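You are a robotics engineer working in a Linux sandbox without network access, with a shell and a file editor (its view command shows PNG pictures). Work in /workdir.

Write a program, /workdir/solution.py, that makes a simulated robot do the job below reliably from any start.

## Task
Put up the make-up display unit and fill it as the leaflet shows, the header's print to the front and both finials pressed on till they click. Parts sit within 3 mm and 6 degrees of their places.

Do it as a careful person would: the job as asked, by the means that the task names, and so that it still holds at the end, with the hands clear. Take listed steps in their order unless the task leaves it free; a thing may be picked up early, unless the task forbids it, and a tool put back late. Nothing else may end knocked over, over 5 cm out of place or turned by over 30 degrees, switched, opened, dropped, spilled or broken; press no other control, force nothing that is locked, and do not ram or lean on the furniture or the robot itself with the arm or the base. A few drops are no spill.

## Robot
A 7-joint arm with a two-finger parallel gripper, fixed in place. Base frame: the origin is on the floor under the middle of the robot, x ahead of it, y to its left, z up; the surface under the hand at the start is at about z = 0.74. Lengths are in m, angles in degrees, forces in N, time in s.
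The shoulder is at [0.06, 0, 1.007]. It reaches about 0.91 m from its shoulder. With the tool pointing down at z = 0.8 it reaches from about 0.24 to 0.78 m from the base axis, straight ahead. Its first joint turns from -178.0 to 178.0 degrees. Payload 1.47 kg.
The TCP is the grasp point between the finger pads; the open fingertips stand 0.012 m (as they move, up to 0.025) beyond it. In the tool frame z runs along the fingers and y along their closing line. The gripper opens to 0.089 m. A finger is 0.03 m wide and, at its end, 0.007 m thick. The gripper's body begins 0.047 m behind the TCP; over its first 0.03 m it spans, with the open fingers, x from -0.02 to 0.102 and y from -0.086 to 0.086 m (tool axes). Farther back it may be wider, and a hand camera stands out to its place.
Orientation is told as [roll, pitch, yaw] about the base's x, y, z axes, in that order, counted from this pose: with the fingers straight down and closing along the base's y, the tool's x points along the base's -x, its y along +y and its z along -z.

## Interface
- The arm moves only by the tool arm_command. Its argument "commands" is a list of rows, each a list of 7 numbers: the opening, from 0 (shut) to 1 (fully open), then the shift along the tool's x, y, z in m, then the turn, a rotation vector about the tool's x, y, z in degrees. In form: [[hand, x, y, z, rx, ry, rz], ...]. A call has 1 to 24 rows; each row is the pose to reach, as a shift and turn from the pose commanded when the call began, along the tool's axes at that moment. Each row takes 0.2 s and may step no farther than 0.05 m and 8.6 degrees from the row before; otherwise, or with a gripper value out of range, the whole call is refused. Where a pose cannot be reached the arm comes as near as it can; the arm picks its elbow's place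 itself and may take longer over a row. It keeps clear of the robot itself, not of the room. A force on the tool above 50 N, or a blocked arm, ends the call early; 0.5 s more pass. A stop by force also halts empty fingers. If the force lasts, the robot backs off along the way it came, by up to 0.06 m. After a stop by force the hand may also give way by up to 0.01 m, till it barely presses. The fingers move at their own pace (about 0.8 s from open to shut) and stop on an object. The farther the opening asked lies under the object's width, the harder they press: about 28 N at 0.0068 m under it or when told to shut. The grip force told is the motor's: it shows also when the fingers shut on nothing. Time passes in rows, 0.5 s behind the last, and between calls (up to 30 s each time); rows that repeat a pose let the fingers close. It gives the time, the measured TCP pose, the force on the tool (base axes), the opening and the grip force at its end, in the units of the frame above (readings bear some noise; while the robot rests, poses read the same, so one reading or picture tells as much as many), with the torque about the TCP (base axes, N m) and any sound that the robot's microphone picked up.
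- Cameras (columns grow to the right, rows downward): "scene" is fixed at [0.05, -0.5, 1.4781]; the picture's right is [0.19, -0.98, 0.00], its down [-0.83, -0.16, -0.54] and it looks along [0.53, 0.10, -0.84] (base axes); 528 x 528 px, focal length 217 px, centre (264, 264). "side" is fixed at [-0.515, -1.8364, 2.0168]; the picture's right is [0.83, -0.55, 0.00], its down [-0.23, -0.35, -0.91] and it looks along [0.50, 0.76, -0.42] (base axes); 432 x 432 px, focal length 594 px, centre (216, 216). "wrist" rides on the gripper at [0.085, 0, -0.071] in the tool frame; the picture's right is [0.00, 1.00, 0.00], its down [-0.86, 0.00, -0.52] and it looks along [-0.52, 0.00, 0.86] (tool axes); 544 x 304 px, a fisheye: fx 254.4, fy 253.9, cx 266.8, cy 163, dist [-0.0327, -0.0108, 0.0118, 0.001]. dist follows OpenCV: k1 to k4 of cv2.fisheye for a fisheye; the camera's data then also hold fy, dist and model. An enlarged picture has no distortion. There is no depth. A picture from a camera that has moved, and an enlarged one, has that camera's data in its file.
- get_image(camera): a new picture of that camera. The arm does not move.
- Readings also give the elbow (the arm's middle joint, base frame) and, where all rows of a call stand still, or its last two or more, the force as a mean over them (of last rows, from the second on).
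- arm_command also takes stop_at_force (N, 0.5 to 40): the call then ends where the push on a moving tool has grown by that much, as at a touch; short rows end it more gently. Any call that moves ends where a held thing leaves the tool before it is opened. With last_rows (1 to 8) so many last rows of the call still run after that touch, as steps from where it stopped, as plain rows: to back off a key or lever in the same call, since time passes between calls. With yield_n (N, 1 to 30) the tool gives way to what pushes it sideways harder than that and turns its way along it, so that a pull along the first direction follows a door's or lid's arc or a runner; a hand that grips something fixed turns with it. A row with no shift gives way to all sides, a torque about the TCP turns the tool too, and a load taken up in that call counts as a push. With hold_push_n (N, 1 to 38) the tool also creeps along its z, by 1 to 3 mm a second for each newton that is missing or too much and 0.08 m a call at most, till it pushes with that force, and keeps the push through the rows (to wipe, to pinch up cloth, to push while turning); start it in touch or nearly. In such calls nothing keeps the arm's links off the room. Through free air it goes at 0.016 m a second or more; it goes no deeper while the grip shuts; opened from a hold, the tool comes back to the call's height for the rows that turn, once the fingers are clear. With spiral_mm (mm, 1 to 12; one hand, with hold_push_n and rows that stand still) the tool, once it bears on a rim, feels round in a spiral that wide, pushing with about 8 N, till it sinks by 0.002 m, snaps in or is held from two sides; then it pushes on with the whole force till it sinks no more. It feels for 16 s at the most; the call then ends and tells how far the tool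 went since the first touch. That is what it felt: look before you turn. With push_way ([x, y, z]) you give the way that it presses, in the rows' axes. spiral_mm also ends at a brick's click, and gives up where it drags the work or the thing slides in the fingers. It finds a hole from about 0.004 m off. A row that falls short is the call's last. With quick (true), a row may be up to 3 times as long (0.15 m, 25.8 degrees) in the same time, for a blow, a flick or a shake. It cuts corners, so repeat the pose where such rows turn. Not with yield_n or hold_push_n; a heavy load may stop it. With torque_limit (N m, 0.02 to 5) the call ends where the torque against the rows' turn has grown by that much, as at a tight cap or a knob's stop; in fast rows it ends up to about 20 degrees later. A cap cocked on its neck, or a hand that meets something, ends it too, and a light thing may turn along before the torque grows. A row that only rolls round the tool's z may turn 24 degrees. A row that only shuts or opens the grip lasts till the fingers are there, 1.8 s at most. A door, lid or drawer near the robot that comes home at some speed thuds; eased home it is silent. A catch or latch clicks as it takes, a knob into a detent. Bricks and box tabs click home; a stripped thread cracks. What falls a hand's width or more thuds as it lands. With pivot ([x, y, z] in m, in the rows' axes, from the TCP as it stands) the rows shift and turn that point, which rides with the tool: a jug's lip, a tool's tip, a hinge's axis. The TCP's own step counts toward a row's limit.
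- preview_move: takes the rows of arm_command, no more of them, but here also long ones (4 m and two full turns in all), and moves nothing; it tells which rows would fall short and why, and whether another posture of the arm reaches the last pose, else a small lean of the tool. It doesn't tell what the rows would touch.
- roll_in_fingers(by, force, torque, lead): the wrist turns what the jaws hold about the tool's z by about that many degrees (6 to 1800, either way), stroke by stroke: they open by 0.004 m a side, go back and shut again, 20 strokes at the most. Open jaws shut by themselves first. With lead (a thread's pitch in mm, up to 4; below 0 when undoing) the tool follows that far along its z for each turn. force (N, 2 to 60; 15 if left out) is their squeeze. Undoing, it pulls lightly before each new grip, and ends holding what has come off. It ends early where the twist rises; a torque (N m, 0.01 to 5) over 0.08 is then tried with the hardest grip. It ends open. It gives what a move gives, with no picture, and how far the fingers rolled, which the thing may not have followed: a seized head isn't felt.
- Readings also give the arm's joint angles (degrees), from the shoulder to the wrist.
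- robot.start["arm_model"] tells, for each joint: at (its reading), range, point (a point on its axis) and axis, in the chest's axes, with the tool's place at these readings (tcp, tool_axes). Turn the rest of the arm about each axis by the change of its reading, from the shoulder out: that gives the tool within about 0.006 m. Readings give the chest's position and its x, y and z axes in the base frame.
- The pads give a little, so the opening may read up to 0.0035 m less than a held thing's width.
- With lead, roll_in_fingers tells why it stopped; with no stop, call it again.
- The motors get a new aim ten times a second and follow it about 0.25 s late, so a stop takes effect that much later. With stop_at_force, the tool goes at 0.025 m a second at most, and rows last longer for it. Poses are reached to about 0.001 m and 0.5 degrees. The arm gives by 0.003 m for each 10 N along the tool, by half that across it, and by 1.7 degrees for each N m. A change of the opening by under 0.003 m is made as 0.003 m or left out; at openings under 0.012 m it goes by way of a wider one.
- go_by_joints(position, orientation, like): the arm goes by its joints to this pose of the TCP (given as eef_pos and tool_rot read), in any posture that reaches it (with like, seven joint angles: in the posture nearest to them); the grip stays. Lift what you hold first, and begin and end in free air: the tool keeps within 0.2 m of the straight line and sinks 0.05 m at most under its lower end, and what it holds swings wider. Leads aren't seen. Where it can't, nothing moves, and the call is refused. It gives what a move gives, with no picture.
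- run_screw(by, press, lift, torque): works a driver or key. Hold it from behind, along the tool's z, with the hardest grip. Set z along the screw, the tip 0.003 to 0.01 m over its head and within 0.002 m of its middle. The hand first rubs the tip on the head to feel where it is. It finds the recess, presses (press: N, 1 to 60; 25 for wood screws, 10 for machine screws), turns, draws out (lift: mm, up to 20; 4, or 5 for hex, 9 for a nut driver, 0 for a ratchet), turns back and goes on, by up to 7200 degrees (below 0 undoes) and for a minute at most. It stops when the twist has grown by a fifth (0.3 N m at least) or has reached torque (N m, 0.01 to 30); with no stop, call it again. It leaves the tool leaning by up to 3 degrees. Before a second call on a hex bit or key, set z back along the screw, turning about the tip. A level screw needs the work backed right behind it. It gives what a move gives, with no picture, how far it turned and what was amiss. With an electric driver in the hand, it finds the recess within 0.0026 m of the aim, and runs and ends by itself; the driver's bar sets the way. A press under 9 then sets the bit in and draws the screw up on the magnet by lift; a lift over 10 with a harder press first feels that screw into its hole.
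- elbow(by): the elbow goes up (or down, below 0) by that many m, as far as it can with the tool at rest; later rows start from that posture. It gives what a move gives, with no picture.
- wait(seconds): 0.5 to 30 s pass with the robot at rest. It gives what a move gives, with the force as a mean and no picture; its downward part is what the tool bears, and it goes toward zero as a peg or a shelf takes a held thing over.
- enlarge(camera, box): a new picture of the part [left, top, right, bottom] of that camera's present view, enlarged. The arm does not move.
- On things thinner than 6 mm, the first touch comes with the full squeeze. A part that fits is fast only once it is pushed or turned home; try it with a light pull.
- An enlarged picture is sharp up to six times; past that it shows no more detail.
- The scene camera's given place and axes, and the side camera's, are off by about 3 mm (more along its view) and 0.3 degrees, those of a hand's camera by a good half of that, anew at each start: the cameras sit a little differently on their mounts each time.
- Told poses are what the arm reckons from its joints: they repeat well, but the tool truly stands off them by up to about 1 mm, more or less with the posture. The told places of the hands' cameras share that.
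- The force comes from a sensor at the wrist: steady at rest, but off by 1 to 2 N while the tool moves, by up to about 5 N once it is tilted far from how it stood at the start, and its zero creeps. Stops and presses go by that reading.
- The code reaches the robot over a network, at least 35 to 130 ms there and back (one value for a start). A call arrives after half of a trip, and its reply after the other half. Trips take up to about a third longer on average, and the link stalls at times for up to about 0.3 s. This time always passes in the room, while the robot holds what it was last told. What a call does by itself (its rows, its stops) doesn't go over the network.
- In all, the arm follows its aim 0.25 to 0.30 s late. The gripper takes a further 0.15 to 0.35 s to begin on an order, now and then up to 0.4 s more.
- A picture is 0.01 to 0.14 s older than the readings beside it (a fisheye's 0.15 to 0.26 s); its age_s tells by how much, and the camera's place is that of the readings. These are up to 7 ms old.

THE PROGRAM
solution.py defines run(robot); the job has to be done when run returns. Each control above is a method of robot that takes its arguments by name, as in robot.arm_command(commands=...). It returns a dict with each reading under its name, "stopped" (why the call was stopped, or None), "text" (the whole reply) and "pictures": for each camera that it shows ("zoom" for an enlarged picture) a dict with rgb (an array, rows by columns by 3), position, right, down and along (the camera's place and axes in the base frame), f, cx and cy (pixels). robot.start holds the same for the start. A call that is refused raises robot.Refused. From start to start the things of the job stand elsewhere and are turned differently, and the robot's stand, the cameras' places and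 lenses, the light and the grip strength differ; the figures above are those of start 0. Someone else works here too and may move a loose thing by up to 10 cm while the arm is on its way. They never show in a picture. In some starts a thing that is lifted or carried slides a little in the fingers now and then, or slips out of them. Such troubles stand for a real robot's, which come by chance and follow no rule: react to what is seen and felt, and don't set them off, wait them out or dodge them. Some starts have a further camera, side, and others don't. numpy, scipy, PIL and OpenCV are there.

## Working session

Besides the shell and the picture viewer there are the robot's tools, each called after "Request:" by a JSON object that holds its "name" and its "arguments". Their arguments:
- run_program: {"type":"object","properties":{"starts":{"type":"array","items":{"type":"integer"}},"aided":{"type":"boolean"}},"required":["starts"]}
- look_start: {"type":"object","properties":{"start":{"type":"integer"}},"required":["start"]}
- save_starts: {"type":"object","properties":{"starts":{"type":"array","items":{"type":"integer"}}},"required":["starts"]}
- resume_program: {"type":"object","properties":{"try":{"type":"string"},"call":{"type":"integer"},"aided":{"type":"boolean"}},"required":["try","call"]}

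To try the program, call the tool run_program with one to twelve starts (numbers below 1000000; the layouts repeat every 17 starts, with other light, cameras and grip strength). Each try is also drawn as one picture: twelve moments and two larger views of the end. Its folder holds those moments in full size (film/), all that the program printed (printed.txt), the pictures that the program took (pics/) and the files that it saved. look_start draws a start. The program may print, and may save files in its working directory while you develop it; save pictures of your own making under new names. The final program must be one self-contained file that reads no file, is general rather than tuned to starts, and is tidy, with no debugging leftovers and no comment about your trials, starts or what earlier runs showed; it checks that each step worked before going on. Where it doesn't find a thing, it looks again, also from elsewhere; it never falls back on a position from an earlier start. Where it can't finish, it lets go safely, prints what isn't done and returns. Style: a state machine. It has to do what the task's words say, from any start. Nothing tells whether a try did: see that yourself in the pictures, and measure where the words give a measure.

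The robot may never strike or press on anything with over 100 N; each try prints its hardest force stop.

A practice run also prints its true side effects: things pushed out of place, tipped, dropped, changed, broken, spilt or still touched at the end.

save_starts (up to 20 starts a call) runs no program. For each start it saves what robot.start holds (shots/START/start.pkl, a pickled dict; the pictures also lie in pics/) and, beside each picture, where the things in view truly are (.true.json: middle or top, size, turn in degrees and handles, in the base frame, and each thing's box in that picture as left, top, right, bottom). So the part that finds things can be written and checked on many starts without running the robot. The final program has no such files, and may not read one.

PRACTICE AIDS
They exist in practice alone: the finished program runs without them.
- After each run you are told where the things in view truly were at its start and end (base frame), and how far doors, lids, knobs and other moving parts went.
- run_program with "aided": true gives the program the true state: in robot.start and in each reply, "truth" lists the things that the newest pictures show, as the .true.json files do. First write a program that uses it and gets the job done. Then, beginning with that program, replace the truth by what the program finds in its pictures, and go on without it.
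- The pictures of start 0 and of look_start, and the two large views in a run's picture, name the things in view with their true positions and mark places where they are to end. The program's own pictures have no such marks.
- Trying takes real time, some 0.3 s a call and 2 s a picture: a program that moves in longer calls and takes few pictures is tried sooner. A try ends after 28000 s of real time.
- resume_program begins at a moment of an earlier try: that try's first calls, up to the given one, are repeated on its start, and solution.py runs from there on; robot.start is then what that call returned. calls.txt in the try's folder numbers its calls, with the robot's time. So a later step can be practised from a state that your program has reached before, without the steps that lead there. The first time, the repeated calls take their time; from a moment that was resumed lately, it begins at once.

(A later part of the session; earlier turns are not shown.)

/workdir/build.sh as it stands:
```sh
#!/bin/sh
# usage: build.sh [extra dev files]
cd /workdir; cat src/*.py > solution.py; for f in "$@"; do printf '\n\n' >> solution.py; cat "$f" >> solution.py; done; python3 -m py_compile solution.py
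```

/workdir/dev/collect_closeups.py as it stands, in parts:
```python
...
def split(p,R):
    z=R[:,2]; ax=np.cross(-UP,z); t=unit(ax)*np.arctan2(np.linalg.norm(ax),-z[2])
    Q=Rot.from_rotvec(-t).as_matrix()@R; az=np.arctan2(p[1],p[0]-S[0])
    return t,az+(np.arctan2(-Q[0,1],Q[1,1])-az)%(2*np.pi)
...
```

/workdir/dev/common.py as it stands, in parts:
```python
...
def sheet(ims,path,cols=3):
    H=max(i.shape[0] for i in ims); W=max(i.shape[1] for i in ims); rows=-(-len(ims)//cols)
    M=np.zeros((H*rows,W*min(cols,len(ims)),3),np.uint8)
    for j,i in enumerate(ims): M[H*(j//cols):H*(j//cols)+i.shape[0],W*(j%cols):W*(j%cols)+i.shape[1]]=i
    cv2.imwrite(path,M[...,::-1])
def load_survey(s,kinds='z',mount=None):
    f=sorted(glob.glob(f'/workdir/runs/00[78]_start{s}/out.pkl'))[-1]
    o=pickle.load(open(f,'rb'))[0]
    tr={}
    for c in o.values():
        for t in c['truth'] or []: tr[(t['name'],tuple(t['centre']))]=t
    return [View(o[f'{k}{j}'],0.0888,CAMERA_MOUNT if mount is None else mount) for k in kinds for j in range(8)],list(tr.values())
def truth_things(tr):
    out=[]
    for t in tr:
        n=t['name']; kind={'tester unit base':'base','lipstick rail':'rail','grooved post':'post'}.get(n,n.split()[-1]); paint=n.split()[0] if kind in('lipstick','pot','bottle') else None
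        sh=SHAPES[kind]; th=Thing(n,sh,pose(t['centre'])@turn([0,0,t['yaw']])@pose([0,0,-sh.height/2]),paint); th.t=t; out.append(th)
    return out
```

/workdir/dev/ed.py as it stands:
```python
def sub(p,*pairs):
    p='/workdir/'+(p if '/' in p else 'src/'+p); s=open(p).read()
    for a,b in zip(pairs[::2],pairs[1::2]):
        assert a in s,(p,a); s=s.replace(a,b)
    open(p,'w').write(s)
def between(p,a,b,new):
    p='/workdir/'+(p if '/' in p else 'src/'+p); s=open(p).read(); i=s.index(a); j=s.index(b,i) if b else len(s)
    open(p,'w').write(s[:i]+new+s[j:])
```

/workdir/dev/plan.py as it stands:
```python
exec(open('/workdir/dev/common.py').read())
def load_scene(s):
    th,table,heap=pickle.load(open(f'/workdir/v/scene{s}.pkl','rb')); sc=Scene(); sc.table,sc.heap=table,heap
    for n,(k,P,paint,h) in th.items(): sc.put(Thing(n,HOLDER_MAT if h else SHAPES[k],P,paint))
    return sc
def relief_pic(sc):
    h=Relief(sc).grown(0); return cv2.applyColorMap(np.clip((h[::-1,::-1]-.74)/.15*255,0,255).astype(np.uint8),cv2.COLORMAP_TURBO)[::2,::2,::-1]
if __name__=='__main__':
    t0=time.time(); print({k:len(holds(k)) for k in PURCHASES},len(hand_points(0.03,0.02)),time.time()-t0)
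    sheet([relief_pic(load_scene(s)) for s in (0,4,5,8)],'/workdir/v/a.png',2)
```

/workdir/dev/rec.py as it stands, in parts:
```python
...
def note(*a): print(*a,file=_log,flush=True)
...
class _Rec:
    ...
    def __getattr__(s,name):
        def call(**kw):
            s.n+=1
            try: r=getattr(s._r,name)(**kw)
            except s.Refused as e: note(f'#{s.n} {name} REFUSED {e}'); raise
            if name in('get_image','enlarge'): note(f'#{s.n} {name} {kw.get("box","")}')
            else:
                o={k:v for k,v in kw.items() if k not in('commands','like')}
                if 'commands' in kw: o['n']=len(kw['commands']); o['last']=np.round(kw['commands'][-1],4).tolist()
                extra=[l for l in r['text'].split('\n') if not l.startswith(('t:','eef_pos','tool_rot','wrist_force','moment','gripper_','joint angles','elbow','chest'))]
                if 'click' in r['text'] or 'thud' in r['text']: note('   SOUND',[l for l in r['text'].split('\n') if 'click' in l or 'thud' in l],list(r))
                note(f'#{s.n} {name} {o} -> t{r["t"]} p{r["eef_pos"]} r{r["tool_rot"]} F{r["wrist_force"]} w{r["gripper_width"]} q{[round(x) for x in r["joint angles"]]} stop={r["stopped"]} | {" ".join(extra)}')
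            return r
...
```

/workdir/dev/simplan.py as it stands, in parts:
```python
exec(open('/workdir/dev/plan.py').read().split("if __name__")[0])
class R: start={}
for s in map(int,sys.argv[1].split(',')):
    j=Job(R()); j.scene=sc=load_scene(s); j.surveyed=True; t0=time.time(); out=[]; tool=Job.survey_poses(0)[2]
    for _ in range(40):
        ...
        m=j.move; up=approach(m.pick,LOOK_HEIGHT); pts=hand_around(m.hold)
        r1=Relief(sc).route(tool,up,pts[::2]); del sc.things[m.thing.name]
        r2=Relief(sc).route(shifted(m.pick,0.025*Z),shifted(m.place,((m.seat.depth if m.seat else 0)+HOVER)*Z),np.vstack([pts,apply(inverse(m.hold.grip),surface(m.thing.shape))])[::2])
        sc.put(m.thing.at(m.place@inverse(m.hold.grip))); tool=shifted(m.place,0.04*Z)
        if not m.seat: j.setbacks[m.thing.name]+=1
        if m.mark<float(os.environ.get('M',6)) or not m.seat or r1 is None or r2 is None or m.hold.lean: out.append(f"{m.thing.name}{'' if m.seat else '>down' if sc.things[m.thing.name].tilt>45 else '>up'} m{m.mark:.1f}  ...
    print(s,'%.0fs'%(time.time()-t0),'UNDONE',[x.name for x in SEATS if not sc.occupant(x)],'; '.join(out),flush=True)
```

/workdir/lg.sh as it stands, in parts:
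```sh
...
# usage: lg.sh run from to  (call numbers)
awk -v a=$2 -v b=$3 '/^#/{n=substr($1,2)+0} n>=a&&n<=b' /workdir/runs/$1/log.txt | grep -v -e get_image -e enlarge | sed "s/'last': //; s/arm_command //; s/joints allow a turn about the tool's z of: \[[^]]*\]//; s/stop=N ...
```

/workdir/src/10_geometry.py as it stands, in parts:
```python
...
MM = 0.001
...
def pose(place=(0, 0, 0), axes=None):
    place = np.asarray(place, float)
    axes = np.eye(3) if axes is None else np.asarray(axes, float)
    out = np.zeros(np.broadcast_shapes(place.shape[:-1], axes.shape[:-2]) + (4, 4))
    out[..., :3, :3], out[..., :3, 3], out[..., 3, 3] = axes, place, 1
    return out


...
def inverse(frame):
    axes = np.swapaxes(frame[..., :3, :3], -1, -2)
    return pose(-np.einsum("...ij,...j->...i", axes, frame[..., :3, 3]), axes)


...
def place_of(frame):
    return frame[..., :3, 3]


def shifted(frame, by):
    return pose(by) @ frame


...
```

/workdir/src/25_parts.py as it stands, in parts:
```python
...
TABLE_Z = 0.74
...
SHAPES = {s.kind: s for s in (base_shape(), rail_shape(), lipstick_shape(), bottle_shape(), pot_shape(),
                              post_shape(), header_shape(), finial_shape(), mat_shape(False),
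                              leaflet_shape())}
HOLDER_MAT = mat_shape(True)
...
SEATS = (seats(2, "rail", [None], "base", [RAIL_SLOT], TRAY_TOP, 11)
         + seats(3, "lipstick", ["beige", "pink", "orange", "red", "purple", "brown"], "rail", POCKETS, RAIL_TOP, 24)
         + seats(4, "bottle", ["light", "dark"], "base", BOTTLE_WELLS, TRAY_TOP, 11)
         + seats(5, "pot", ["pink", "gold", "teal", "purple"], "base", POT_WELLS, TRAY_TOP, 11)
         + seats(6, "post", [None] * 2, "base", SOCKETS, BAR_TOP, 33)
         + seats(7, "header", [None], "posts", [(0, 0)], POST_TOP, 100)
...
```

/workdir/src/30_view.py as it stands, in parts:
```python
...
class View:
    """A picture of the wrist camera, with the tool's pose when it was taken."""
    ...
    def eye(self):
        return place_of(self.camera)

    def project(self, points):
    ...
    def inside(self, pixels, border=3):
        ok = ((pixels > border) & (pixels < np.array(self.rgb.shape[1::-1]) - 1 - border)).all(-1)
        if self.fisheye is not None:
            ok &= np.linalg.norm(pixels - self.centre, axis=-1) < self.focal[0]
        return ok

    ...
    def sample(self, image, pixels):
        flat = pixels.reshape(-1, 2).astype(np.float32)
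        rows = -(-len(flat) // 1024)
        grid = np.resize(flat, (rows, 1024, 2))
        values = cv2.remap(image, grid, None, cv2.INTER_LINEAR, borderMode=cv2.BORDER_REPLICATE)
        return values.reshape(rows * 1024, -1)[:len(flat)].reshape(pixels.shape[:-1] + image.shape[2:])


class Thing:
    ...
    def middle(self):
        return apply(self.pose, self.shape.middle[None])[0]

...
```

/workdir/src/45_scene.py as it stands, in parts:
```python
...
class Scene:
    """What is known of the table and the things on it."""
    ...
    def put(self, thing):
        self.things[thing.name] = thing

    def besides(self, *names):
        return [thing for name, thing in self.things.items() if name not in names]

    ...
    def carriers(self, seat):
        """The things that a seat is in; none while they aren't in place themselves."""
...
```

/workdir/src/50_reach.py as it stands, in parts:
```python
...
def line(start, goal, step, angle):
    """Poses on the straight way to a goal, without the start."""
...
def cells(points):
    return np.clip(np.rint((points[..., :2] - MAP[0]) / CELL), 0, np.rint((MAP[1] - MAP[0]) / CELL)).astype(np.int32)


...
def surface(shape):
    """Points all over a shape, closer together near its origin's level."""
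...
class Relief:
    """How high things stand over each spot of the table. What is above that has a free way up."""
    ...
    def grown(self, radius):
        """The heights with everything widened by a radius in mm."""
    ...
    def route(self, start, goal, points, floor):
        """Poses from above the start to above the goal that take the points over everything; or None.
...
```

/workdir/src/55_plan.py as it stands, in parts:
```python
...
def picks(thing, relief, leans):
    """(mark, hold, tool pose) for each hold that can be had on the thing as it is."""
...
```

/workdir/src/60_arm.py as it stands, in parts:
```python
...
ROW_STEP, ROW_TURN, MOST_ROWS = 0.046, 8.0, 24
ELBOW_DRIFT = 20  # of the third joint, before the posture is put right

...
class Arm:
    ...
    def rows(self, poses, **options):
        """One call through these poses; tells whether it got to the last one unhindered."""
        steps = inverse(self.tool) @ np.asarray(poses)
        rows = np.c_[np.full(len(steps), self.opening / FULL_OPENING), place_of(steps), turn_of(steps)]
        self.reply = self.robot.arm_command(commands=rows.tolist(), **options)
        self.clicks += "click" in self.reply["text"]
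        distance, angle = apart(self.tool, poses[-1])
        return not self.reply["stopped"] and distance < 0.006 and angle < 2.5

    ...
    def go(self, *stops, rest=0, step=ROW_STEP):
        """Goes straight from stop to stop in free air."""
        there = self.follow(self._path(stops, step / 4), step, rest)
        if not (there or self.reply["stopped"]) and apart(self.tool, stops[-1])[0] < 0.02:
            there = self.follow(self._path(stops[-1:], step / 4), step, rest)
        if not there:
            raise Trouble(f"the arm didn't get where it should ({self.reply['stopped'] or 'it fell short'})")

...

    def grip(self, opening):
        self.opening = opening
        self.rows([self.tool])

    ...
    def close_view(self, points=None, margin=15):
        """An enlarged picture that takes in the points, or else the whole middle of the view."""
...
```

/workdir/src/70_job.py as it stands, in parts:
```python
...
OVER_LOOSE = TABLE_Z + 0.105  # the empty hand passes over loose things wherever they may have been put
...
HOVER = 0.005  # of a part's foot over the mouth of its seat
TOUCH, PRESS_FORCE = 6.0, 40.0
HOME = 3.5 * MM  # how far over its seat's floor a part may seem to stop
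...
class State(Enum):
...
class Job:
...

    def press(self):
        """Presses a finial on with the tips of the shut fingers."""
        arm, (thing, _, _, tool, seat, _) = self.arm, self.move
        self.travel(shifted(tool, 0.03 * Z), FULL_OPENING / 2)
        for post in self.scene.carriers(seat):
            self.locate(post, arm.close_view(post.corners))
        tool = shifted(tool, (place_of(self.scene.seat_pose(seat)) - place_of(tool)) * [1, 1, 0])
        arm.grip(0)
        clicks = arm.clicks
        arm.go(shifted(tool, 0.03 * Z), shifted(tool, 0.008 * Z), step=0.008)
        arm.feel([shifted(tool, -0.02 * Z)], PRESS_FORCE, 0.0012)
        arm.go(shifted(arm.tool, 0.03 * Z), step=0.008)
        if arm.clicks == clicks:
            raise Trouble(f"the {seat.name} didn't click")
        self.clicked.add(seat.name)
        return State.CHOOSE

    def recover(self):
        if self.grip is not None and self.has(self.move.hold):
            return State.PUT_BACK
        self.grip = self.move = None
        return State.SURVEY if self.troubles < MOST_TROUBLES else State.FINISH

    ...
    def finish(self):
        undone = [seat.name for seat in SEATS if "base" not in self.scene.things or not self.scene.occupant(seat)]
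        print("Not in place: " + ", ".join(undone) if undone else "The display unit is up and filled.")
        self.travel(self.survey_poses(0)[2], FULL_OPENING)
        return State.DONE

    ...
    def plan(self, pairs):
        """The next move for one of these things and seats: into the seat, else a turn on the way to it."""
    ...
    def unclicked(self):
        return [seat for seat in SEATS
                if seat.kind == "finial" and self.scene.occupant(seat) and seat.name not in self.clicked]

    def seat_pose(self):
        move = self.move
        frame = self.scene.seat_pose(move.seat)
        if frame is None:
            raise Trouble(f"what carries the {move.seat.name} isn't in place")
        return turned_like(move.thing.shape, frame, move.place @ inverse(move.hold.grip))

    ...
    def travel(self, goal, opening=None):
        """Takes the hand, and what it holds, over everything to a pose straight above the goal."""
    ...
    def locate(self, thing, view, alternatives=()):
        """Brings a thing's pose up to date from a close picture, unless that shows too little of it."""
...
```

Request:
{"name": "resume_program", "arguments": {"try": "015_start0", "call": 361, "aided": true}}

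```text
start 0: the program ran to its end; ended at 1082 s after 510 calls; force stops 0; side effects: none; picture: runs/017_start0/film.png
truly, at the start (base frame, m): tester unit base middle [0.548, -0.119, 0.763], turned -90.0 degrees; lipstick rail middle [0.617, 0.318, 0.764], turned 66.0 degrees; beige tester lipstick middle [0.444, 0.26, 0.785], turned 124.0 degrees; pink tester lipstick middle [0.585, 0.185, 0.785], turned 177.0 degrees; orange tester lipstick middle [0.518, 0.307, 0.785], turned -139.0 degrees; red tester lipstick middle [0.539, 0.21, 0.785], turned -128.0 degrees; purple tester lipstick middle [0.462, 0.144, 0.785], turned 50.0 degrees; brown tester lipstick middle [0.592, 0.112, 0.785], turned 152.0 degrees; pink shadow pot middle [0.425, -0.375, 0.757], turned 96.0 degrees; gold shadow pot middle [0.483, -0.292, 0.76], turned 172.0 degrees; teal shadow pot middle [0.396, -0.493, 0.752], turned -161.0 degrees; purple shadow pot middle [0.487, -0.38, 0.76], turned -89.0 degrees; light foundation bottle middle [0.613, -0.452, 0.792], turned 150.0 degrees; dark foundation bottle middle [0.54, -0.398, 0.792], turned 50.0 degrees; grooved post middle [0.576, -0.313, 0.818], turned -89.0 degrees; grooved post middle [0.579, -0.513, 0.818], turned -89.0 degrees
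truly, at the end (base frame, m): tester unit base middle [0.547, -0.12, 0.763], turned -90.0 degrees; lipstick rail middle [0.543, -0.12, 0.769], turned -90.0 degrees; beige tester lipstick middle [0.543, -0.049, 0.798], turned 90.0 degrees; pink tester lipstick middle [0.543, -0.078, 0.798], turned 89.0 degrees; orange tester lipstick middle [0.542, -0.106, 0.798], turned 90.0 degrees; red tester lipstick middle [0.543, -0.134, 0.798], turned 90.0 degrees; purple tester lipstick middle [0.542, -0.162, 0.798], turned -90.0 degrees; brown tester lipstick middle [0.542, -0.189, 0.798], turned 0.0 degrees; pink shadow pot middle [0.485, -0.029, 0.766], turned 96.0 degrees; gold shadow pot middle [0.484, -0.09, 0.766], turned -139.0 degrees; teal shadow pot middle [0.483, -0.15, 0.766], turned 99.0 degrees; purple shadow pot middle [0.483, -0.21, 0.766], turned -43.0 degrees; light foundation bottle middle [0.544, -0.009, 0.797], turned 135.0 degrees; dark foundation bottle middle [0.542, -0.23, 0.797], turned 7.0 degrees; grooved post middle [0.615, -0.016, 0.823], turned -90.0 degrees; grooved post middle [0.614, -0.225, 0.823], turned -90.0 degrees
left finial: 2.2
press: the arm didn't get where it should (it fell short)
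press: the arm didn't get where it should (it fell short)
press: the arm didn't get where it should (it fell short)
press: the arm didn't get where it should (it fell short)
press: the arm didn't get where it should (it fell short)
press: the arm didn't get where it should (it fell short)
press: the arm didn't get where it should (it fell short)
right finial: 2.1
press: the arm didn't get where it should (it fell short)
press: the arm didn't get where it should (it fell short)
press: the arm didn't get where it should (it fell short)
press: the arm didn't get where it should (it fell short)
press: the arm didn't get where it should (it fell short)
press: the arm didn't get where it should (it fell short)
press: the arm didn't get where it should (it fell short)
The display unit is up and filled.
```

```bash
cd /workdir && grep -A14 '== press' runs/017_start0/log.txt | grep -v -e get_image -e enlarge | sed "s/'last': //; s/arm_command //; s/joints allow a turn about the tool's z of: \[[^]]*\]//; s/stop=None//; s/mean force/mF/" | cut -c1-330 | head -40
```

```text
== press after #366 left finial
#367 {'n': 1, [0.3764, -0.0, -0.0, -0.0057, -0.0, 0.0, 0.0]} -> t532.5 p[0.616, -0.0151, 0.9543] r[-0.3, -0.2, 179.4] F[-0.5, -0.2, 0.3] w0.0339 q[-1, 17, -1, 97, 1, 66, -1]  | 
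#368 {'n': 3, [0.5, -0.0001, -0.0002, -0.0078, -0.3006, 0.199, -0.3733]} -> t533.7 p[0.6157, -0.0146, 0.9625] r[0.2, 0.0, 179.9] F[0.0, -0.3, 0.4] w0.044 q[0, 17, -1, 96, 0, 67, -2]  | mF: [-0.2, -0.28, 0.47] 
   locate left post [615.8 -15.4 752.3] tilt 0.2 yaw -90.2 moved [-0.1 -0.2  0. ] share 0.89/0.89/75
#370 {'n': 1, [0.0, 0.0, 0.0, 0.0, 0.0, 0.0, 0.0]} -> t535.5 p[0.6157, -0.0146, 0.9625] r[0.2, 0.0, 179.9] F[-0.2, -0.3, 0.4] w0.0 q[0, 17, -1, 96, 0, 67, -2]  | mF: [-0.16, -0.31, 0.35] 
#371 {'n': 3, [0.0, 0.0001, 0.0003, 0.0224, 0.2, -0.0002, 0.1273]} -> t536.7 p[0.6151, -0.0151, 0.9404] r[0.2, 0.0, 179.9] F[-0.2, -0.2, 0.6] w0.0 q[0, 18, -1, 99, 0, 64, -2]  | 
#372 {'stop_at_force': 40.0, 'n': 24, [0.0, 0.0007, -0.0002, 0.0283, 0.2, -0.0002, 0.1273]} -> t542.1 p[0.6218, -0.0148, 0.933] r[-0.1, 1.5, 180.0] F[-2.2, -0.3, 27.4] w0.0 q[-1, 18, -1, 100, 1, 61, -2]  |  heard: snap
#373 {'n': 4, [0.0, 0.0008, -0.0001, -0.03, -0.0, -0.0, 0.0]} -> t543.5 p[0.6172, -0.0146, 0.9417] r[-0.2, 0.0, 180.0] F[-0.2, -0.1, 0.1] w0.0 q[-1, 18, -1, 98, 0, 64, -2]  | 
!! TROUBLE the arm didn't get where it should (it fell short)
== recover after #373 left finial
== survey after #373 
#374 {'n': 1, [0.0, 0.0, -0.0, -0.0128, -0.0, -0.0, 0.0]} -> t544.4 p[0.6171, -0.0147, 0.9547] r[-0.2, 0.0, 179.9] F[-0.3, -0.3, 0.3] w0.0 q[-1, 17, -1, 97, 0, 66, -2]  | 
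#375 {'n': 7, [1.0, -0.1035, 0.0336, -0.0912, -0.5912, 31.1316, 1.3679]} -> t546.5 p[0.5135, -0.0482, 1.0453] r[0.0, 31.1, 178.6] F[-0.1, -0.1, 0.4] w0.0883 q[-2, -26, -4, 141, 2, 34, -6]  | mF: [-0.17, -0.09, 0.38] 
--
== press after #401 left finial
#402 {'n': 10, [0.5, 0.1127, -0.2058, 0.1832, 1.7104, -35.4894, -7.24]} -> t570.4 p[0.6164, -0.0159, 0.9614] r[0.1, 0.1, 179.7] F[-0.1, -0.6, 0.6] w0.0448 q[-28, 19, 31, 96, -10, 67, 6]  | mF: [-0.08, -0.42, 0.67] 
   locate left post [614.8 -15.5 752.3] tilt 0.2 yaw -90.2 moved [-1.  -0.1 -0. ] share 0.89/0.89/72
#404 {'n': 1, [0.0, 0.0, 0.0, 0.0, 0.0, 0.0, 0.0]} -> t572.1 p[0.6163, -0.0159, 0.9616] r[0.1, 0.1, 179.7] F[-0.1, -0.4, 0.6] w0.0 q[-28, 19, 31, 96, -10, 67, 6]  | mF: [-0.14, -0.5, 0.63] 
#405 {'n': 3, [0.0, -0.0015, -0.0009, 0.0214, 0.1001, -0.0999, -0.1052]} -> t573.4 p[0.6143, -0.0144, 0.9402] r[0.1, 0.1, 179.7] F[0.1, -0.3, 0.8] w0.0 q[-28, 20, 30, 99, -11, 64, 6]  | 
#406 {'stop_at_force': 40.0, 'n': 24, [0.0, 0.0005, 0.0006, 0.0281, 0.1001, -0.0999, -0.1052]} -> t578.8 p[0.6202, -0.0148, 0.9329] r[0.0, 1.1, 179.6] F[-1.6, -0.3, 27.5] w0.0 q[-27, 20, 30, 100, -11, 62, 6]  | 
#407 {'n': 4, [0.0, 0.0006, 0.0, -0.03, 0.0, -0.0, 0.0]} -> t580.2 p[0.6154, -0.015, 0.942] r[-0.3, -0.3, 179.7] F[-0.2, -0.1, 0.5] w0.0 q[-27, 20, 30, 98, -10, 65, 6]  | 
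!! TROUBLE the arm didn't get where it should (it fell short)
== recover after #407 left finial
== survey after #407 
#408 {'n': 1, [0.0, -0.0001, -0.0001, -0.0126, -0.0, 0.0, 0.0]} -> t581.1 p[0.6158, -0.0153, 0.9549] r[-0.3, -0.3, 179.7] F[-0.3, -0.2, 0.5] w0.0 q[-27, 20, 30, 97, -10, 67, 6]  | 
#409 elbow {'by': 0.2} -> t582.0 p[0.6159, -0.0153, 0.9549] r[-0.3, -0.3, 179.7] F[-0.3, -0.1, 0.5] w0.0 q[-27, 20, 30, 97, -10, 67, 6]  | out of reach, approached as far as the arm can: row 1
#410 {'n': 7, [1.0, -0.1026, 0.0332, -0.0905, -0.6311, 31.4327, 1.1461]} -> t584.0 p[0.5129, -0.0483, 1.046] r[0.2, 31.2, 178.9] F[-0.1, -0.2, 0.3] w0.0888 q[-31, -28, 22, 140, 24, 36, -23]  | mF: [-0.3, -0.14, 0.38] 
--
== press after #436 left finial
#437 {'n': 10, [0.5, 0.1112, -0.2065, 0.1821, 1.8722, -35.7813, -7.403]} -> t607.1 p[0.6143, -0.0149, 0.961] r[0.0, -0.4, 180.0] F[-0.1, -0.2, 0.7] w0.0448 q[-28, 19, 31, 96, -10, 68, 6]  | mF: [-0.07, -0.36, 0.73] 
   locate left post [614.7 -15.8 752.3] tilt 0.2 yaw -90.1 moved [-0.1 -0.2 -0. ] share 0.89/0.89/72
#439 {'n': 1, [0.0, 0.0, 0.0, 0.0, 0.0, 0.0, 0.0]} -> t608.6 p[0.6142, -0.0149, 0.961] r[0.0, -0.4, 180.0] F[-0.2, -0.4, 0.7] w0.0 q[-28, 19, 31, 96, -10, 68, 6]  | mF: [-0.08, -0.44, 0.62] 
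#440 {'n': 3, [0.0, 0.0006, 0.0004, 0.0209, 0.0005, 0.4, 0.1523]} -> t609.9 p[0.6148, -0.0155, 0.9411] r[-0.1, 0.1, 180.0] F[-0.1, -0.4, 0.9] w0.0 q[-28, 20, 30, 99, -11, 64, 6]  | 
#441 {'stop_at_force': 40.0, 'n': 24, [0.0, -0.0002, -0.0002, 0.0278, -0.0961, -0.0959, 0.1463]} -> t615.3 p[0.6201, -0.0148, 0.9329] r[0.2, 1.4, 179.6] F[-1.2, -0.4, 26.2] w0.0 q[-28, 20, 30, 100, -12, 62, 7]  | 
#442 {'n': 4, [0.0, 0.0007, 0.0001, -0.03, 0.0, -0.0, 0.0]} -> t616.7 p[0.6151, -0.0152, 0.9431] r[0.0, 0.0, 179.6] F[-0.3, -0.2, 0.5] w0.0 q[-27, 20, 30, 98, -11, 65, 6]  | 
!! TROUBLE the arm didn't get where it should (it fell short)
== recover after #442 left finial
== survey after #442 
#443 {'n': 1, [0.0, 0.0, 0.0, -0.0114, 0.0, 0.0, 0.0]} -> t617.6 p[0.6155, -0.0148, 0.9546] r[0.0, 0.0, 179.5] F[0.3, 0.0, 0.6] w0.0 q[-27, 19, 30, 97, -10, 66, 6]  | 
#444 elbow {'by': 0.2} -> t618.5 p[0.6152, -0.0151, 0.9546] r[0.0, 0.0, 179.5] F[0.1, -0.2, 0.8] w0.0 q[-27, 19, 30, 97, -10, 66, 6]  | out of reach, approached as far as the arm can: row 1
```

```bash
cd /workdir && python3 - <<'E'
exec(open('dev/ed.py').read())
sub('60_arm.py','''self.clicks += "click" in self.reply["text"]''','''self.clicks += any(sound in self.reply["text"] for sound in ("snap", "click"))''',
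'''    def grip(self, opening):''','''    def press(self, most):
        """Pushes down harder step by step till it clicks, and lets up again; tells whether it clicked.

        The arm gives under the load, also sideways, so each step aims at the first place anew.
        """
        start, clicks, zero = self.tool, self.clicks, self.reply["wrist_force"][2]
        wound = np.eye(4)  # how far the commanded pose has got ahead of the tool
        for _ in range(MOST_ROWS):
            goal = shifted(start, (self.tool[2, 3] - start[2, 3] - PRESS_STEP) * Z)
            wound = wound @ inverse(self.tool) @ goal
            self.rows([goal] * 2)
            if (self.clicks > clicks or self.reply["stopped"] or self.reply["wrist_force"][2] - zero > most
                    or start[2, 3] - self.tool[2, 3] > 0.012):
                break
        if not self.reply["stopped"]:
            self.rows(line(self.tool, self.tool @ inverse(wound), 0.01, 2))
        return self.clicks > clicks

    def grip(self, opening):''','ELBOW_DRIFT =','PRESS_STEP = 3 * MM\nELBOW_DRIFT =')
between('70_job.py','    def press(self):','    def recover(self):','''    def press(self):
        """Presses a finial on with the tips of the shut fingers."""
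        arm, (thing, _, _, tool, seat, _) = self.arm, self.move
        self.travel(shifted(tool, 0.02 * Z), 0.035)
        for post in self.scene.carriers(seat):
            self.locate(post, arm.close_view(post.corners))
        tool = shifted(tool, (place_of(self.scene.seat_pose(seat)) - place_of(tool)) * [1, 1, 0])
        arm.grip(0)
        arm.go(shifted(tool, 0.02 * Z), shifted(tool, 2 * HOME * Z), step=0.008)
        if arm.press(PRESS_FORCE):
            self.clicked.add(seat.name)
        else:
            self.setbacks[thing.name] += 2
        arm.go(shifted(tool, 0.03 * Z), step=0.008)
        return State.CHOOSE

''')
sub('70_job.py','''        print("Not in place: "''','''        undone += [f"{seat.name} (no click)" for seat in self.unclicked()] if "base" in self.scene.things else []
        print("Not in place: "''','PRESS_FORCE = 6.0, 40.0','PRESS_FORCE = 6.0, 42.0')
sub('60_arm.py','> 0.012):\n                break','> 0.016):\n                break')
sub('dev/rec.py',"if 'click' in r['text'] or 'thud' in r['text']: note('   SOUND',[l for l in r['text'].split('\\n') if 'click' in l or 'thud' in l],list(r))","if 'heard' in r['text']: note('   SOUND',[l for l in r['text'].split('\\n') if 'heard' in l],list(r))")
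E
./build.sh dev/rec.py dev/trace.py dev/_resume.py
```

```text
(no output)
```

Request:
{"name": "resume_program", "arguments": {"try": "015_start0", "call": 361, "aided": true}}

```text
start 0: the program ran to its end; ended at 610 s after 82 calls; force stops 0; side effects: none; picture: runs/018_start0/film.png
truly, at the start (base frame, m): tester unit base middle [0.548, -0.119, 0.763], turned -90.0 degrees; lipstick rail middle [0.617, 0.318, 0.764], turned 66.0 degrees; beige tester lipstick middle [0.444, 0.26, 0.785], turned 124.0 degrees; pink tester lipstick middle [0.585, 0.185, 0.785], turned 177.0 degrees; orange tester lipstick middle [0.518, 0.307, 0.785], turned -139.0 degrees; red tester lipstick middle [0.539, 0.21, 0.785], turned -128.0 degrees; purple tester lipstick middle [0.462, 0.144, 0.785], turned 50.0 degrees; brown tester lipstick middle [0.592, 0.112, 0.785], turned 152.0 degrees; pink shadow pot middle [0.425, -0.375, 0.757], turned 96.0 degrees; gold shadow pot middle [0.483, -0.292, 0.76], turned 172.0 degrees; teal shadow pot middle [0.396, -0.493, 0.752], turned -161.0 degrees; purple shadow pot middle [0.487, -0.38, 0.76], turned -89.0 degrees; light foundation bottle middle [0.613, -0.452, 0.792], turned 150.0 degrees; dark foundation bottle middle [0.54, -0.398, 0.792], turned 50.0 degrees; grooved post middle [0.576, -0.313, 0.818], turned -89.0 degrees; grooved post middle [0.579, -0.513, 0.818], turned -89.0 degrees
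truly, at the end (base frame, m): tester unit base middle [0.547, -0.12, 0.763], turned -90.0 degrees; lipstick rail middle [0.543, -0.12, 0.769], turned -90.0 degrees; beige tester lipstick middle [0.543, -0.049, 0.798], turned 90.0 degrees; pink tester lipstick middle [0.543, -0.078, 0.798], turned 89.0 degrees; orange tester lipstick middle [0.542, -0.106, 0.798], turned 90.0 degrees; red tester lipstick middle [0.543, -0.134, 0.798], turned 90.0 degrees; purple tester lipstick middle [0.542, -0.162, 0.798], turned -90.0 degrees; brown tester lipstick middle [0.542, -0.189, 0.798], turned 0.0 degrees; pink shadow pot middle [0.485, -0.029, 0.766], turned 96.0 degrees; gold shadow pot middle [0.484, -0.09, 0.766], turned -139.0 degrees; teal shadow pot middle [0.483, -0.15, 0.766], turned 99.0 degrees; purple shadow pot middle [0.483, -0.21, 0.766], turned -43.0 degrees; light foundation bottle middle [0.544, -0.009, 0.797], turned 135.0 degrees; dark foundation bottle middle [0.542, -0.23, 0.797], turned 7.0 degrees; grooved post middle [0.616, -0.016, 0.823], turned -90.0 degrees; grooved post middle [0.615, -0.225, 0.823], turned -90.0 degrees
left finial: 2.2
right finial: 1.8
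The display unit is up and filled.
```

```bash
cd /workdir && grep -A22 '== press' runs/018_start0/log.txt | grep -v -e get_image -e enlarge | sed "s/'last': //; s/arm_command //; s/joints allow a turn about the tool's z of: \[[^]]*\]//; s/stop=None//; s/mean force/mF/; s/ w0.* |//; s/{.*} ->//" | cut -c1-330 | head -44
```

```text
== press after #366 left finial
#367  t532.7 p[0.6162, -0.0146, 0.9555] r[-0.3, -0.1, 179.4] F[-0.1, -0.2, 0.5] 
#368  t533.9 p[0.6158, -0.015, 0.9542] r[0.2, 0.0, 179.9] F[-0.1, -0.1, 0.5] mF: [-0.07, -0.12, 0.38] 
   locate left post [616.  -15.4 752.3] tilt 0.2 yaw -90.7 moved [ 0.  -0.2 -0. ] share 0.89/0.89/75
#370  t535.5 p[0.6158, -0.015, 0.9542] r[0.2, 0.0, 179.9] F[-0.1, -0.2, 0.3] mF: [-0.08, -0.11, 0.4] 
#371  t536.5 p[0.6159, -0.0152, 0.9385] r[0.2, 0.0, 179.9] F[-0.2, -0.2, 0.6] 
#372  t537.5 p[0.6161, -0.015, 0.9357] r[0.2, 0.0, 179.9] F[-0.2, -0.2, 0.4] 
#373  t538.5 p[0.6164, -0.0154, 0.9349] r[0.2, 0.2, 179.9] F[-0.1, 0.0, 3.2] 
#374  t539.5 p[0.6167, -0.0156, 0.9347] r[0.2, 0.4, 179.9] F[-0.3, 0.0, 6.9] 
#375  t540.5 p[0.6166, -0.0151, 0.9346] r[-0.1, -0.2, 179.9] F[-0.1, -0.5, 9.5] 
#376  t541.5 p[0.6165, -0.0149, 0.9344] r[0.3, 0.4, 179.9] F[-0.3, -0.3, 13.3] 
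#377  t542.5 p[0.6161, -0.0155, 0.9342] r[0.0, 0.4, 179.9] F[-0.2, -0.1, 16.8] 
#378  t543.6 p[0.617, -0.0152, 0.9342] r[0.3, 0.2, 179.9] F[-0.4, -0.1, 20.5] 
   SOUND ['heard: snap'] ['stopped', 'text', 't', 'eef_pos', 'tool_rot', 'wrist_force', 'moment', 'gripper_width', 'gripper_force', 'joint angles', 'elbow', "joints allow a turn about the tool's z of", 'chest position', 'chest axes', 'heard', 'truth', 'pictures']
#379  t544.6 p[0.6163, -0.0153, 0.933] r[0.3, 0.3, 179.9] F[0.0, 0.3, 23.2]  heard: snap
#380  t545.8 p[0.6154, -0.0148, 0.9387] r[0.2, 0.0, 179.9] F[-0.2, -0.2, 0.4] 
#381  t547.0 p[0.6164, -0.0153, 0.9625] r[-0.3, 0.1, 179.9] F[-0.3, -0.5, 0.5] 
== choose after #381 left finial
   plan right finial -> right finial mark 8.3 lean 15 w 0.0245 grip [-0.  6. 31.] q7 -24/-44 cpu 0.3
== approach after #381 right finial
#382  t549.8 p[0.406, 0.1022, 0.8718] r[0.0, -11.0, -129.3] F[0.0, -0.3, 0.4] mF: [-0.44, -0.09, 0.21] 
--
== press after #399 right finial
#400  t568.4 p[0.6195, -0.2222, 0.9565] r[-0.2, -15.1, -149.9] F[-0.1, -0.5, 0.7] 
#401  t570.6 p[0.6141, -0.2255, 0.955] r[0.2, 0.1, 164.8] F[-0.1, -0.3, 0.5] mF: [-0.08, -0.48, 0.44] 
   locate right post [ 614.8 -224.9  752.4] tilt 0.1 yaw -91.7 moved [ 0.8  0.5 -0. ] share 0.90/0.90/37
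#403  t572.2 p[0.6141, -0.2255, 0.9549] r[0.2, 0.1, 164.8] F[-0.1, -0.4, 0.5] mF: [-0.12, -0.37, 0.48] 
#404  t573.4 p[0.6151, -0.2241, 0.9385] r[0.2, 0.1, 164.8] F[0.0, -0.2, 0.7] 
#405  t574.4 p[0.6156, -0.2243, 0.9359] r[0.2, 0.1, 164.8] F[-0.2, -0.4, 0.6] 
#406  t575.4 p[0.6149, -0.2246, 0.935] r[0.2, 0.3, 164.8] F[-0.1, -0.4, 3.7] 
#407  t576.4 p[0.6157, -0.2242, 0.9348] r[0.0, 0.0, 164.3] F[-0.5, -0.6, 6.9] 
#408  t577.5 p[0.6161, -0.2247, 0.9347] r[0.3, 0.2, 164.8] F[-0.4, -0.3, 10.6] 
#409  t578.5 p[0.6157, -0.2244, 0.9346] r[0.3, 0.4, 164.8] F[-0.4, -0.1, 13.9] 
#410  t579.5 p[0.6156, -0.2247, 0.9345] r[0.3, 0.6, 164.8] F[-0.4, -0.2, 17.6] 
#411  t580.5 p[0.6162, -0.2243, 0.9344] r[0.1, 0.1, 164.8] F[-0.3, -0.4, 21.1] 
#412  t581.5 p[0.6154, -0.2247, 0.9343] r[0.1, 0.3, 164.8] F[-0.1, -0.2, 23.3] 
   SOUND ['heard: snap'] ['stopped', 'text', 't', 'eef_pos', 'tool_rot', 'wrist_force', 'moment', 'gripper_width', 'gripper_force', 'joint angles', 'elbow', "joints allow a turn about the tool's z of", 'chest position', 'chest axes', 'heard', 'truth', 'pictures']
#413  t582.5 p[0.6154, -0.2239, 0.9334] r[0.2, 0.5, 164.8] F[-0.1, -0.3, 26.9]  heard: snap
#414  t583.8 p[0.6156, -0.2246, 0.939] r[-0.1, 0.0, 164.3] F[-0.1, -0.4, 0.1] 
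#415  t585.0 p[0.6147, -0.2245, 0.9616] r[-0.1, -0.1, 164.8] F[-0.3, -0.2, 0.3] 
== choose after #415 right finial
== survey after #415 
#416  t586.9 p[0.7066, -0.1366, 1.0671] r[1.5, 8.6, 177.2] F[-0.1, -0.1, 0.7] mF: [0.02, 0.03, 1.0] 
```

```bash
cd /workdir && python3 - <<'E'
exec(open('dev/ed.py').read())
sub('60_arm.py','''any(sound in self.reply["text"] for sound in ("snap", "click"))''','''any(sound in str(self.reply.get("heard")) for sound in ("snap", "click"))''')
sub('dev/simplan.py','route(tool,up,pts[::2])','route(tool,up,pts[::2],OVER_LOOSE)','surface(m.thing.shape))])[::2])','surface(m.thing.shape))])[::2],TABLE_Z)',"j.surveyed=True; t0","j.clicked={s.name for s in SEATS}; t0"," or m.hold.lean:"," or m.hold.lean>15:")
sub('dev/rec.py',",list(r))",")")
E
ls v/scene*.pkl | wc -l; (OMP_NUM_THREADS=1 python3 dev/simplan.py 0,1,2,3,4,5,6,7 > v/p1.txt 2>&1 &) ; OMP_NUM_THREADS=1 python3 dev/simplan.py 8,9,10,11,12,13,14,15,16 > v/p2.txt 2>&1; sleep 20; cat v/p1.txt v/p2.txt | cut -c1-700
```

```text
17
0 8s UNDONE [] 
1 10s UNDONE [] pink lipstick m5.0 l0; light bottle>up m3.2 l45; gold pot m5.5 l15; purple pot m0.5 l15
2 26s UNDONE ['beige lipstick'] orange lipstick>up m8.0 l15
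3 9s UNDONE [] red lipstick>up m-2.2 l45; header m2.6 l30
4 24s UNDONE ['purple lipstick', 'header', 'right finial'] brown lipstick>up m4.0 l90
5 49s UNDONE ['orange lipstick', 'red lipstick', 'right finial'] orange lipstick>down m8.7 l120; orange lipstick>down m12.5 l90; orange lipstick>down m12.5 l90; orange lipstick>down m12.5 l90; orange lipstick>down m12.5 l90; orange lipstick>down m12.5 l90; orange lipstick>down m12.5 l90; gold pot m4.2 l15
6 24s UNDONE ['purple lipstick'] orange lipstick>up m2.0 l45; purple lipstick>down m8.7 l105; purple lipstick>down m12.5 l90; purple lipstick>down m12.5 l90; purple lipstick>down m12.5 l90; purple lipstick>down m12.5 l90; purple lipstick>down m12.5 l90; purple lipstick>down m12.5 l90; right post m4.3 l30
7 11s UNDONE [] pink lipstick>up m5.0 l75; dark bottle m-2.6 l30; right finial m3.6 l0
8 28s UNDONE ['beige lipstick'] pink lipstick m1.5 l30; orange lipstick>up m4.6 l60
9 10s UNDONE [] orange lipstick>down m10.1 l105; orange lipstick>up m4.7 l90; teal pot m5.2 l0
10 7s UNDONE [] 
11 48s UNDONE ['pink lipstick', 'red lipstick'] purple lipstick>down m4.2 l105; purple lipstick>up m5.4 l75; light bottle>up m5.5 l60
12 10s UNDONE [] light bottle>up m5.3 l60
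13 19s UNDONE ['header', 'right finial'] brown lipstick>down m8.4 l105; brown lipstick>up m5.8 l75; purple lipstick>down m6.3 l135; purple lipstick>up m5.8 l45; gold pot>up m2.2 l60
14 28s UNDONE ['beige lipstick'] pink pot m1.8 l15
15 11s UNDONE [] dark bottle>up m-5.0 l75; pink pot>up m11.3 l15
16 48s UNDONE ['beige lipstick', 'red lipstick', 'right finial'] orange lipstick>up m4.4 l60
```

```bash
cd /workdir && cat > dev/why.py <<'E'
exec(open('/workdir/dev/plan.py').read().split("if __name__")[0])
ims=[]
for a in sys.argv[1:]:
    s,name=a.split(':'); s=int(s); sc=load_scene(s); t=sc.things[name+' lipstick' if ' ' not in name else name]
    for o in list(sc.besides(t.name)):
        if o.kind=='rail' or (o.kind=='lipstick' and o.tilt<10): del sc.things[o.name]
    rel=Relief(sc,t.name); ps=picks(t,rel,(0,180))
    tr=[x for x in truth_things(load_survey(s)[1]) if x.paint==t.paint and x.kind==t.kind]
    print(a,'mid',t.middle.round(3),'axis',t.pose[:3,2].round(2),'x',t.pose[:3,0].round(2),'truth',tr and tr[0].t['centre'],'picks',len(ps),sorted({h.lean for _,h,_ in ps}),'best %.1f'%max([m for m,_,_ in ps],default=-99))
    h=Relief(sc).grown(0); c=cells(t.middle); im=cv2.applyColorMap(np.clip((h[c[0]-130:c[0]+130,c[1]-130:c[1]+130][::-1,::-1]-.74)/.1*255,0,255).astype(np.uint8),cv2.COLORMAP_TURBO)[...,::-1].copy()
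    cv2.arrowedLine(im,(130,130),(int(130-50*t.pose[1,2]),int(130-50*t.pose[0,2])),(255,255,255)); cv2.putText(im,a,(3,12),0,0.45,(255,255,255)); ims.append(im)
sheet(ims,'/workdir/v/a.png',4)
E
python3 dev/why.py 2:beige 4:purple 5:orange 5:red 6:purple 8:beige 11:pink 11:red 14:beige 16:beige 16:red
```

```text
2:beige mid [0.694 0.14  0.748] axis [0.91 0.42 0.  ] x [ 0.01 -0.02 -1.  ] truth [0.695, 0.143, 0.749] picks 0 [] best -99.0
4:purple mid [0.634 0.279 0.75 ] axis [ 0.89 -0.46 -0.  ] x [-0.1  -0.2   0.98] truth [0.633, 0.278, 0.751] picks 0 [] best -99.0
5:orange mid [0.348 0.17  0.748] axis [-0.98 -0.2  -0.03] x [ 0.2  -0.98 -0.03] truth [0.348, 0.173, 0.749] picks 4 [105, 120] best 3.4
5:red mid [0.673 0.345 0.767] axis [ 0.89 -0.17  0.43] x [-0.12  0.81  0.57] truth [0.672, 0.347, 0.768] picks 0 [] best -99.0
6:purple mid [0.704 0.033 0.748] axis [ 0.29 -0.96 -0.  ] x [-0.  0. -1.] truth [0.705, 0.035, 0.749] picks 12 [105, 120, 135] best 3.1
8:beige mid [0.799 0.329 0.754] axis [ 0.97 -0.18  0.15] x [-0.15  0.01  0.99] truth [0.798, 0.328, 0.754] picks 0 [] best -99.0
11:pink mid [0.612 0.369 0.777] axis [-0.  0.  1.] x [0.98 0.18 0.  ] truth [0.61, 0.369, 0.777] picks 0 [] best -99.0
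11:red mid [0.471 0.41  0.747] axis [ 0.39  0.92 -0.  ] x [ 0.04 -0.02  1.  ] truth [0.469, 0.41, 0.749] picks 0 [] best -99.0
14:beige mid [0.698 0.055 0.746] axis [ 0.99 -0.14 -0.  ] x [0.01 0.03 1.  ] truth [0.696, 0.057, 0.749] picks 0 [] best -99.0
16:beige mid [0.363 0.103 0.746] axis [-0.94 -0.34 -0.01] x [-0.    0.04 -1.  ] truth [0.362, 0.104, 0.749] picks 0 [] best -99.0
16:red mid [0.363 0.187 0.745] axis [-1.    0.02 -0.03] x [-0.02 -1.   -0.03] truth [0.363, 0.188, 0.749] picks 0 [] best -99.0
```

View /workdir/v/a.png

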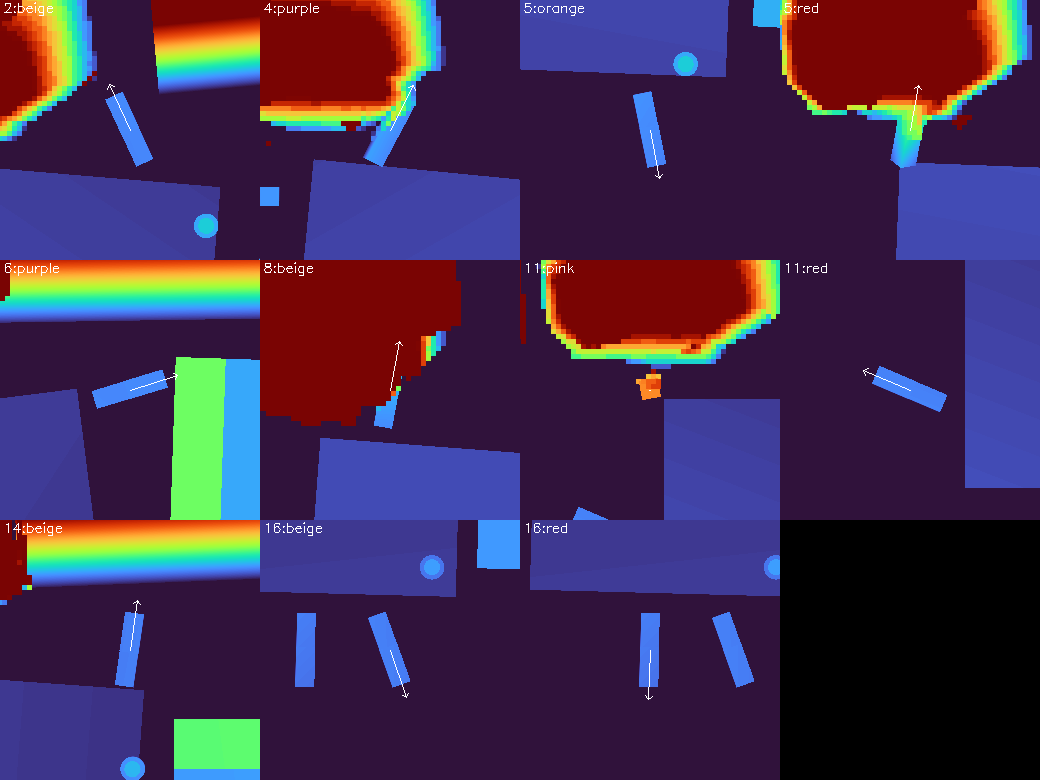

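```bash
cd /workdir && cat > dev/crops.py <<'E'
exec(open('/workdir/dev/plan.py').read().split("if __name__")[0])
ims=[]
for a in sys.argv[1:]:
    s,name=a.split(':'); s=int(s); t=load_scene(s).things[name+' lipstick']; vs=load_survey(s)[0]
    vs=[v for v in vs if v.inside(v.project(t.middle),30)]; vs.sort(key=lambda v:np.linalg.norm(v.eye-t.middle))
    for v in (vs*3)[:3]:
        p=v.project(t.middle); ims.append(cv2.resize(cv2.getRectSubPix(v.rgb,(260,260),tuple(p)),(300,300)))
sheet(ims,'/workdir/v/a.png',3)
E
python3 dev/crops.py 4:purple 5:red 8:beige 11:pink
```

```text
(no output)
```

View /workdir/v/a.png

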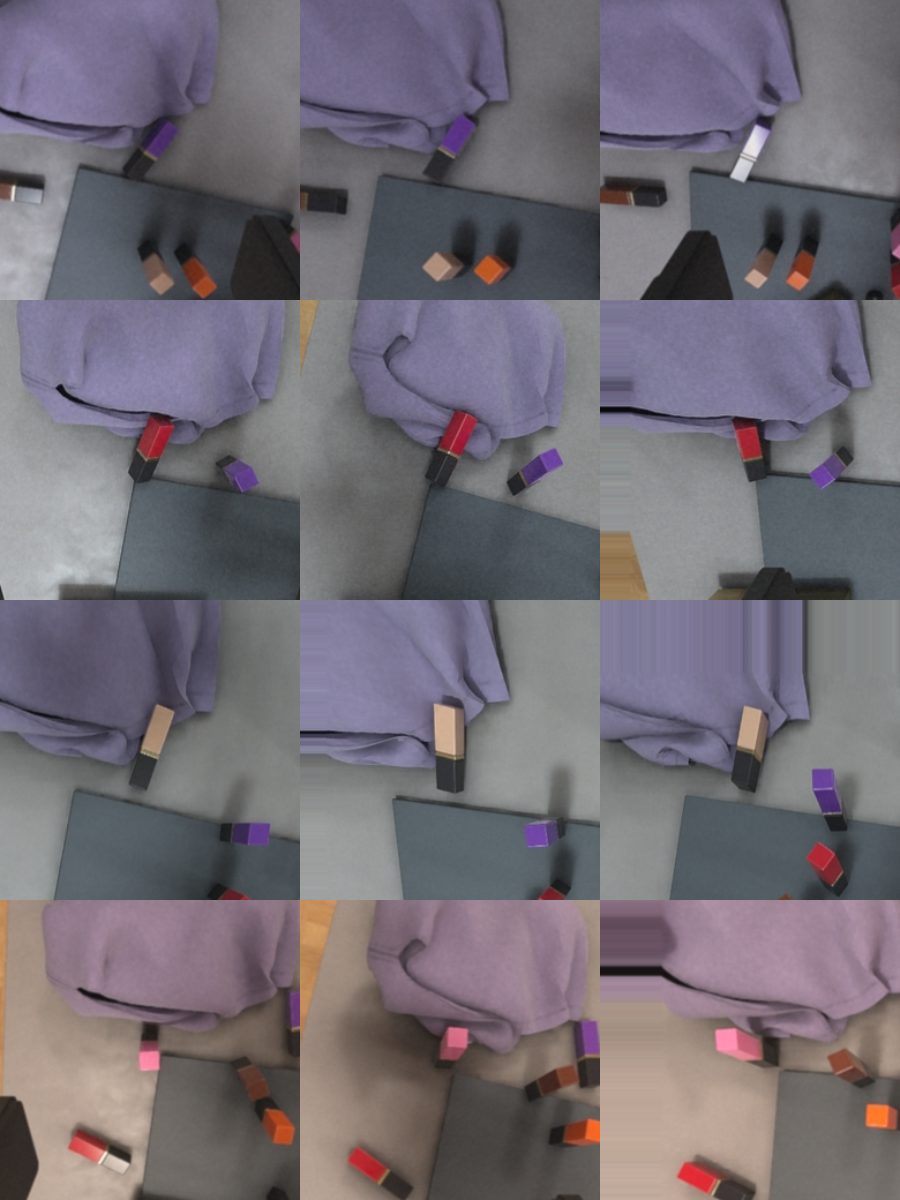

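```bash
cd /workdir && cat >> dev/common.py <<'E'
def load_run_survey(run,n=1):
    d=pickle.load(open(f'/workdir/runs/{run}/dbg/survey{n}.pk','rb')); return [View(p,0.0888,d['mount']) for p in d['pics']],d
def unpack(p):
    sc=Scene(); th,sc.table,sc.heap=p
    for n,(k,P,paint,h) in th.items(): sc.put(Thing(n,HOLDER_MAT if h else SHAPES[k],P,paint))
    return sc
def load_snap(run,pat='*_choose',i=0):
    d=pickle.load(open(sorted(glob.glob(f'/workdir/runs/{run}/dbg/{pat}.pkl'))[i],'rb')); sc=unpack(d['scene']); sc.grey=d['grey']; return sc,d
E
cat > dev/sweep.py <<'E'
exec(open('/workdir/dev/common.py').read())
vs,_=load_run_survey('015_start0'); sc,_=load_snap('015_start0'); vs=[v for v in vs if v.fisheye is None]
lo,hi=sc.heap.min(0)-0.01,sc.heap.max(0)+0.01; print(lo,hi)
g=np.stack(np.meshgrid(np.arange(hi[0],lo[0],-.001),np.arange(hi[1],lo[1],-.001),indexing='ij'),-1)
hs=np.arange(0,0.13,0.002); cost=[]
hp=[(lambda s:cv2.GaussianBlur(s,(0,0),1)-cv2.GaussianBlur(s,(0,0),6))(v.shade.mean(-1)) for v in vs]
for h in hs:
    P=np.dstack([g,np.full(g.shape[:2],.74+h)]); S=[];W=[]
    for v,im in zip(vs,hp):
        p=v.project(P); S.append(v.sample(im,p)); W.append(v.inside(p))
    S,W=np.array(S),np.array(W,np.float32); num=(S*W).sum(0)**2-((S*W)**2).sum(0); den=(W.sum(0)-1).clip(0)*((S*W)**2).sum(0)
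    cost.append(cv2.GaussianBlur(num,(0,0),6)/(cv2.GaussianBlur(den,(0,0),6)+1e-7))
cost=np.array(cost); H=hs[cost.argmax(0)]*(cost.max(0)>0.3)
col=lambda h:cv2.applyColorMap(np.clip(h/.13*255,0,255).astype(np.uint8),cv2.COLORMAP_TURBO)[...,::-1]
R=Relief(sc).grown(0)[tuple(np.moveaxis(cells(g),-1,0))]-.74
P=np.dstack([g,np.full(g.shape[:2],.77)]); v=min(vs,key=lambda v:np.linalg.norm(v.eye-P.mean((0,1))))
sheet([col(H),col(R),v.sample(v.rgb,v.project(P)),col(np.tile(np.linspace(0,.13,260),(20,1)))],'/workdir/v/a.png',3); print(np.percentile(H[H>0.015],[50,75,90,97]))
E
python3 dev/sweep.py
```

```text
[0.675 0.165 0.735] [0.9  0.49 0.88]
[0.056 0.076 0.11  0.122]
```

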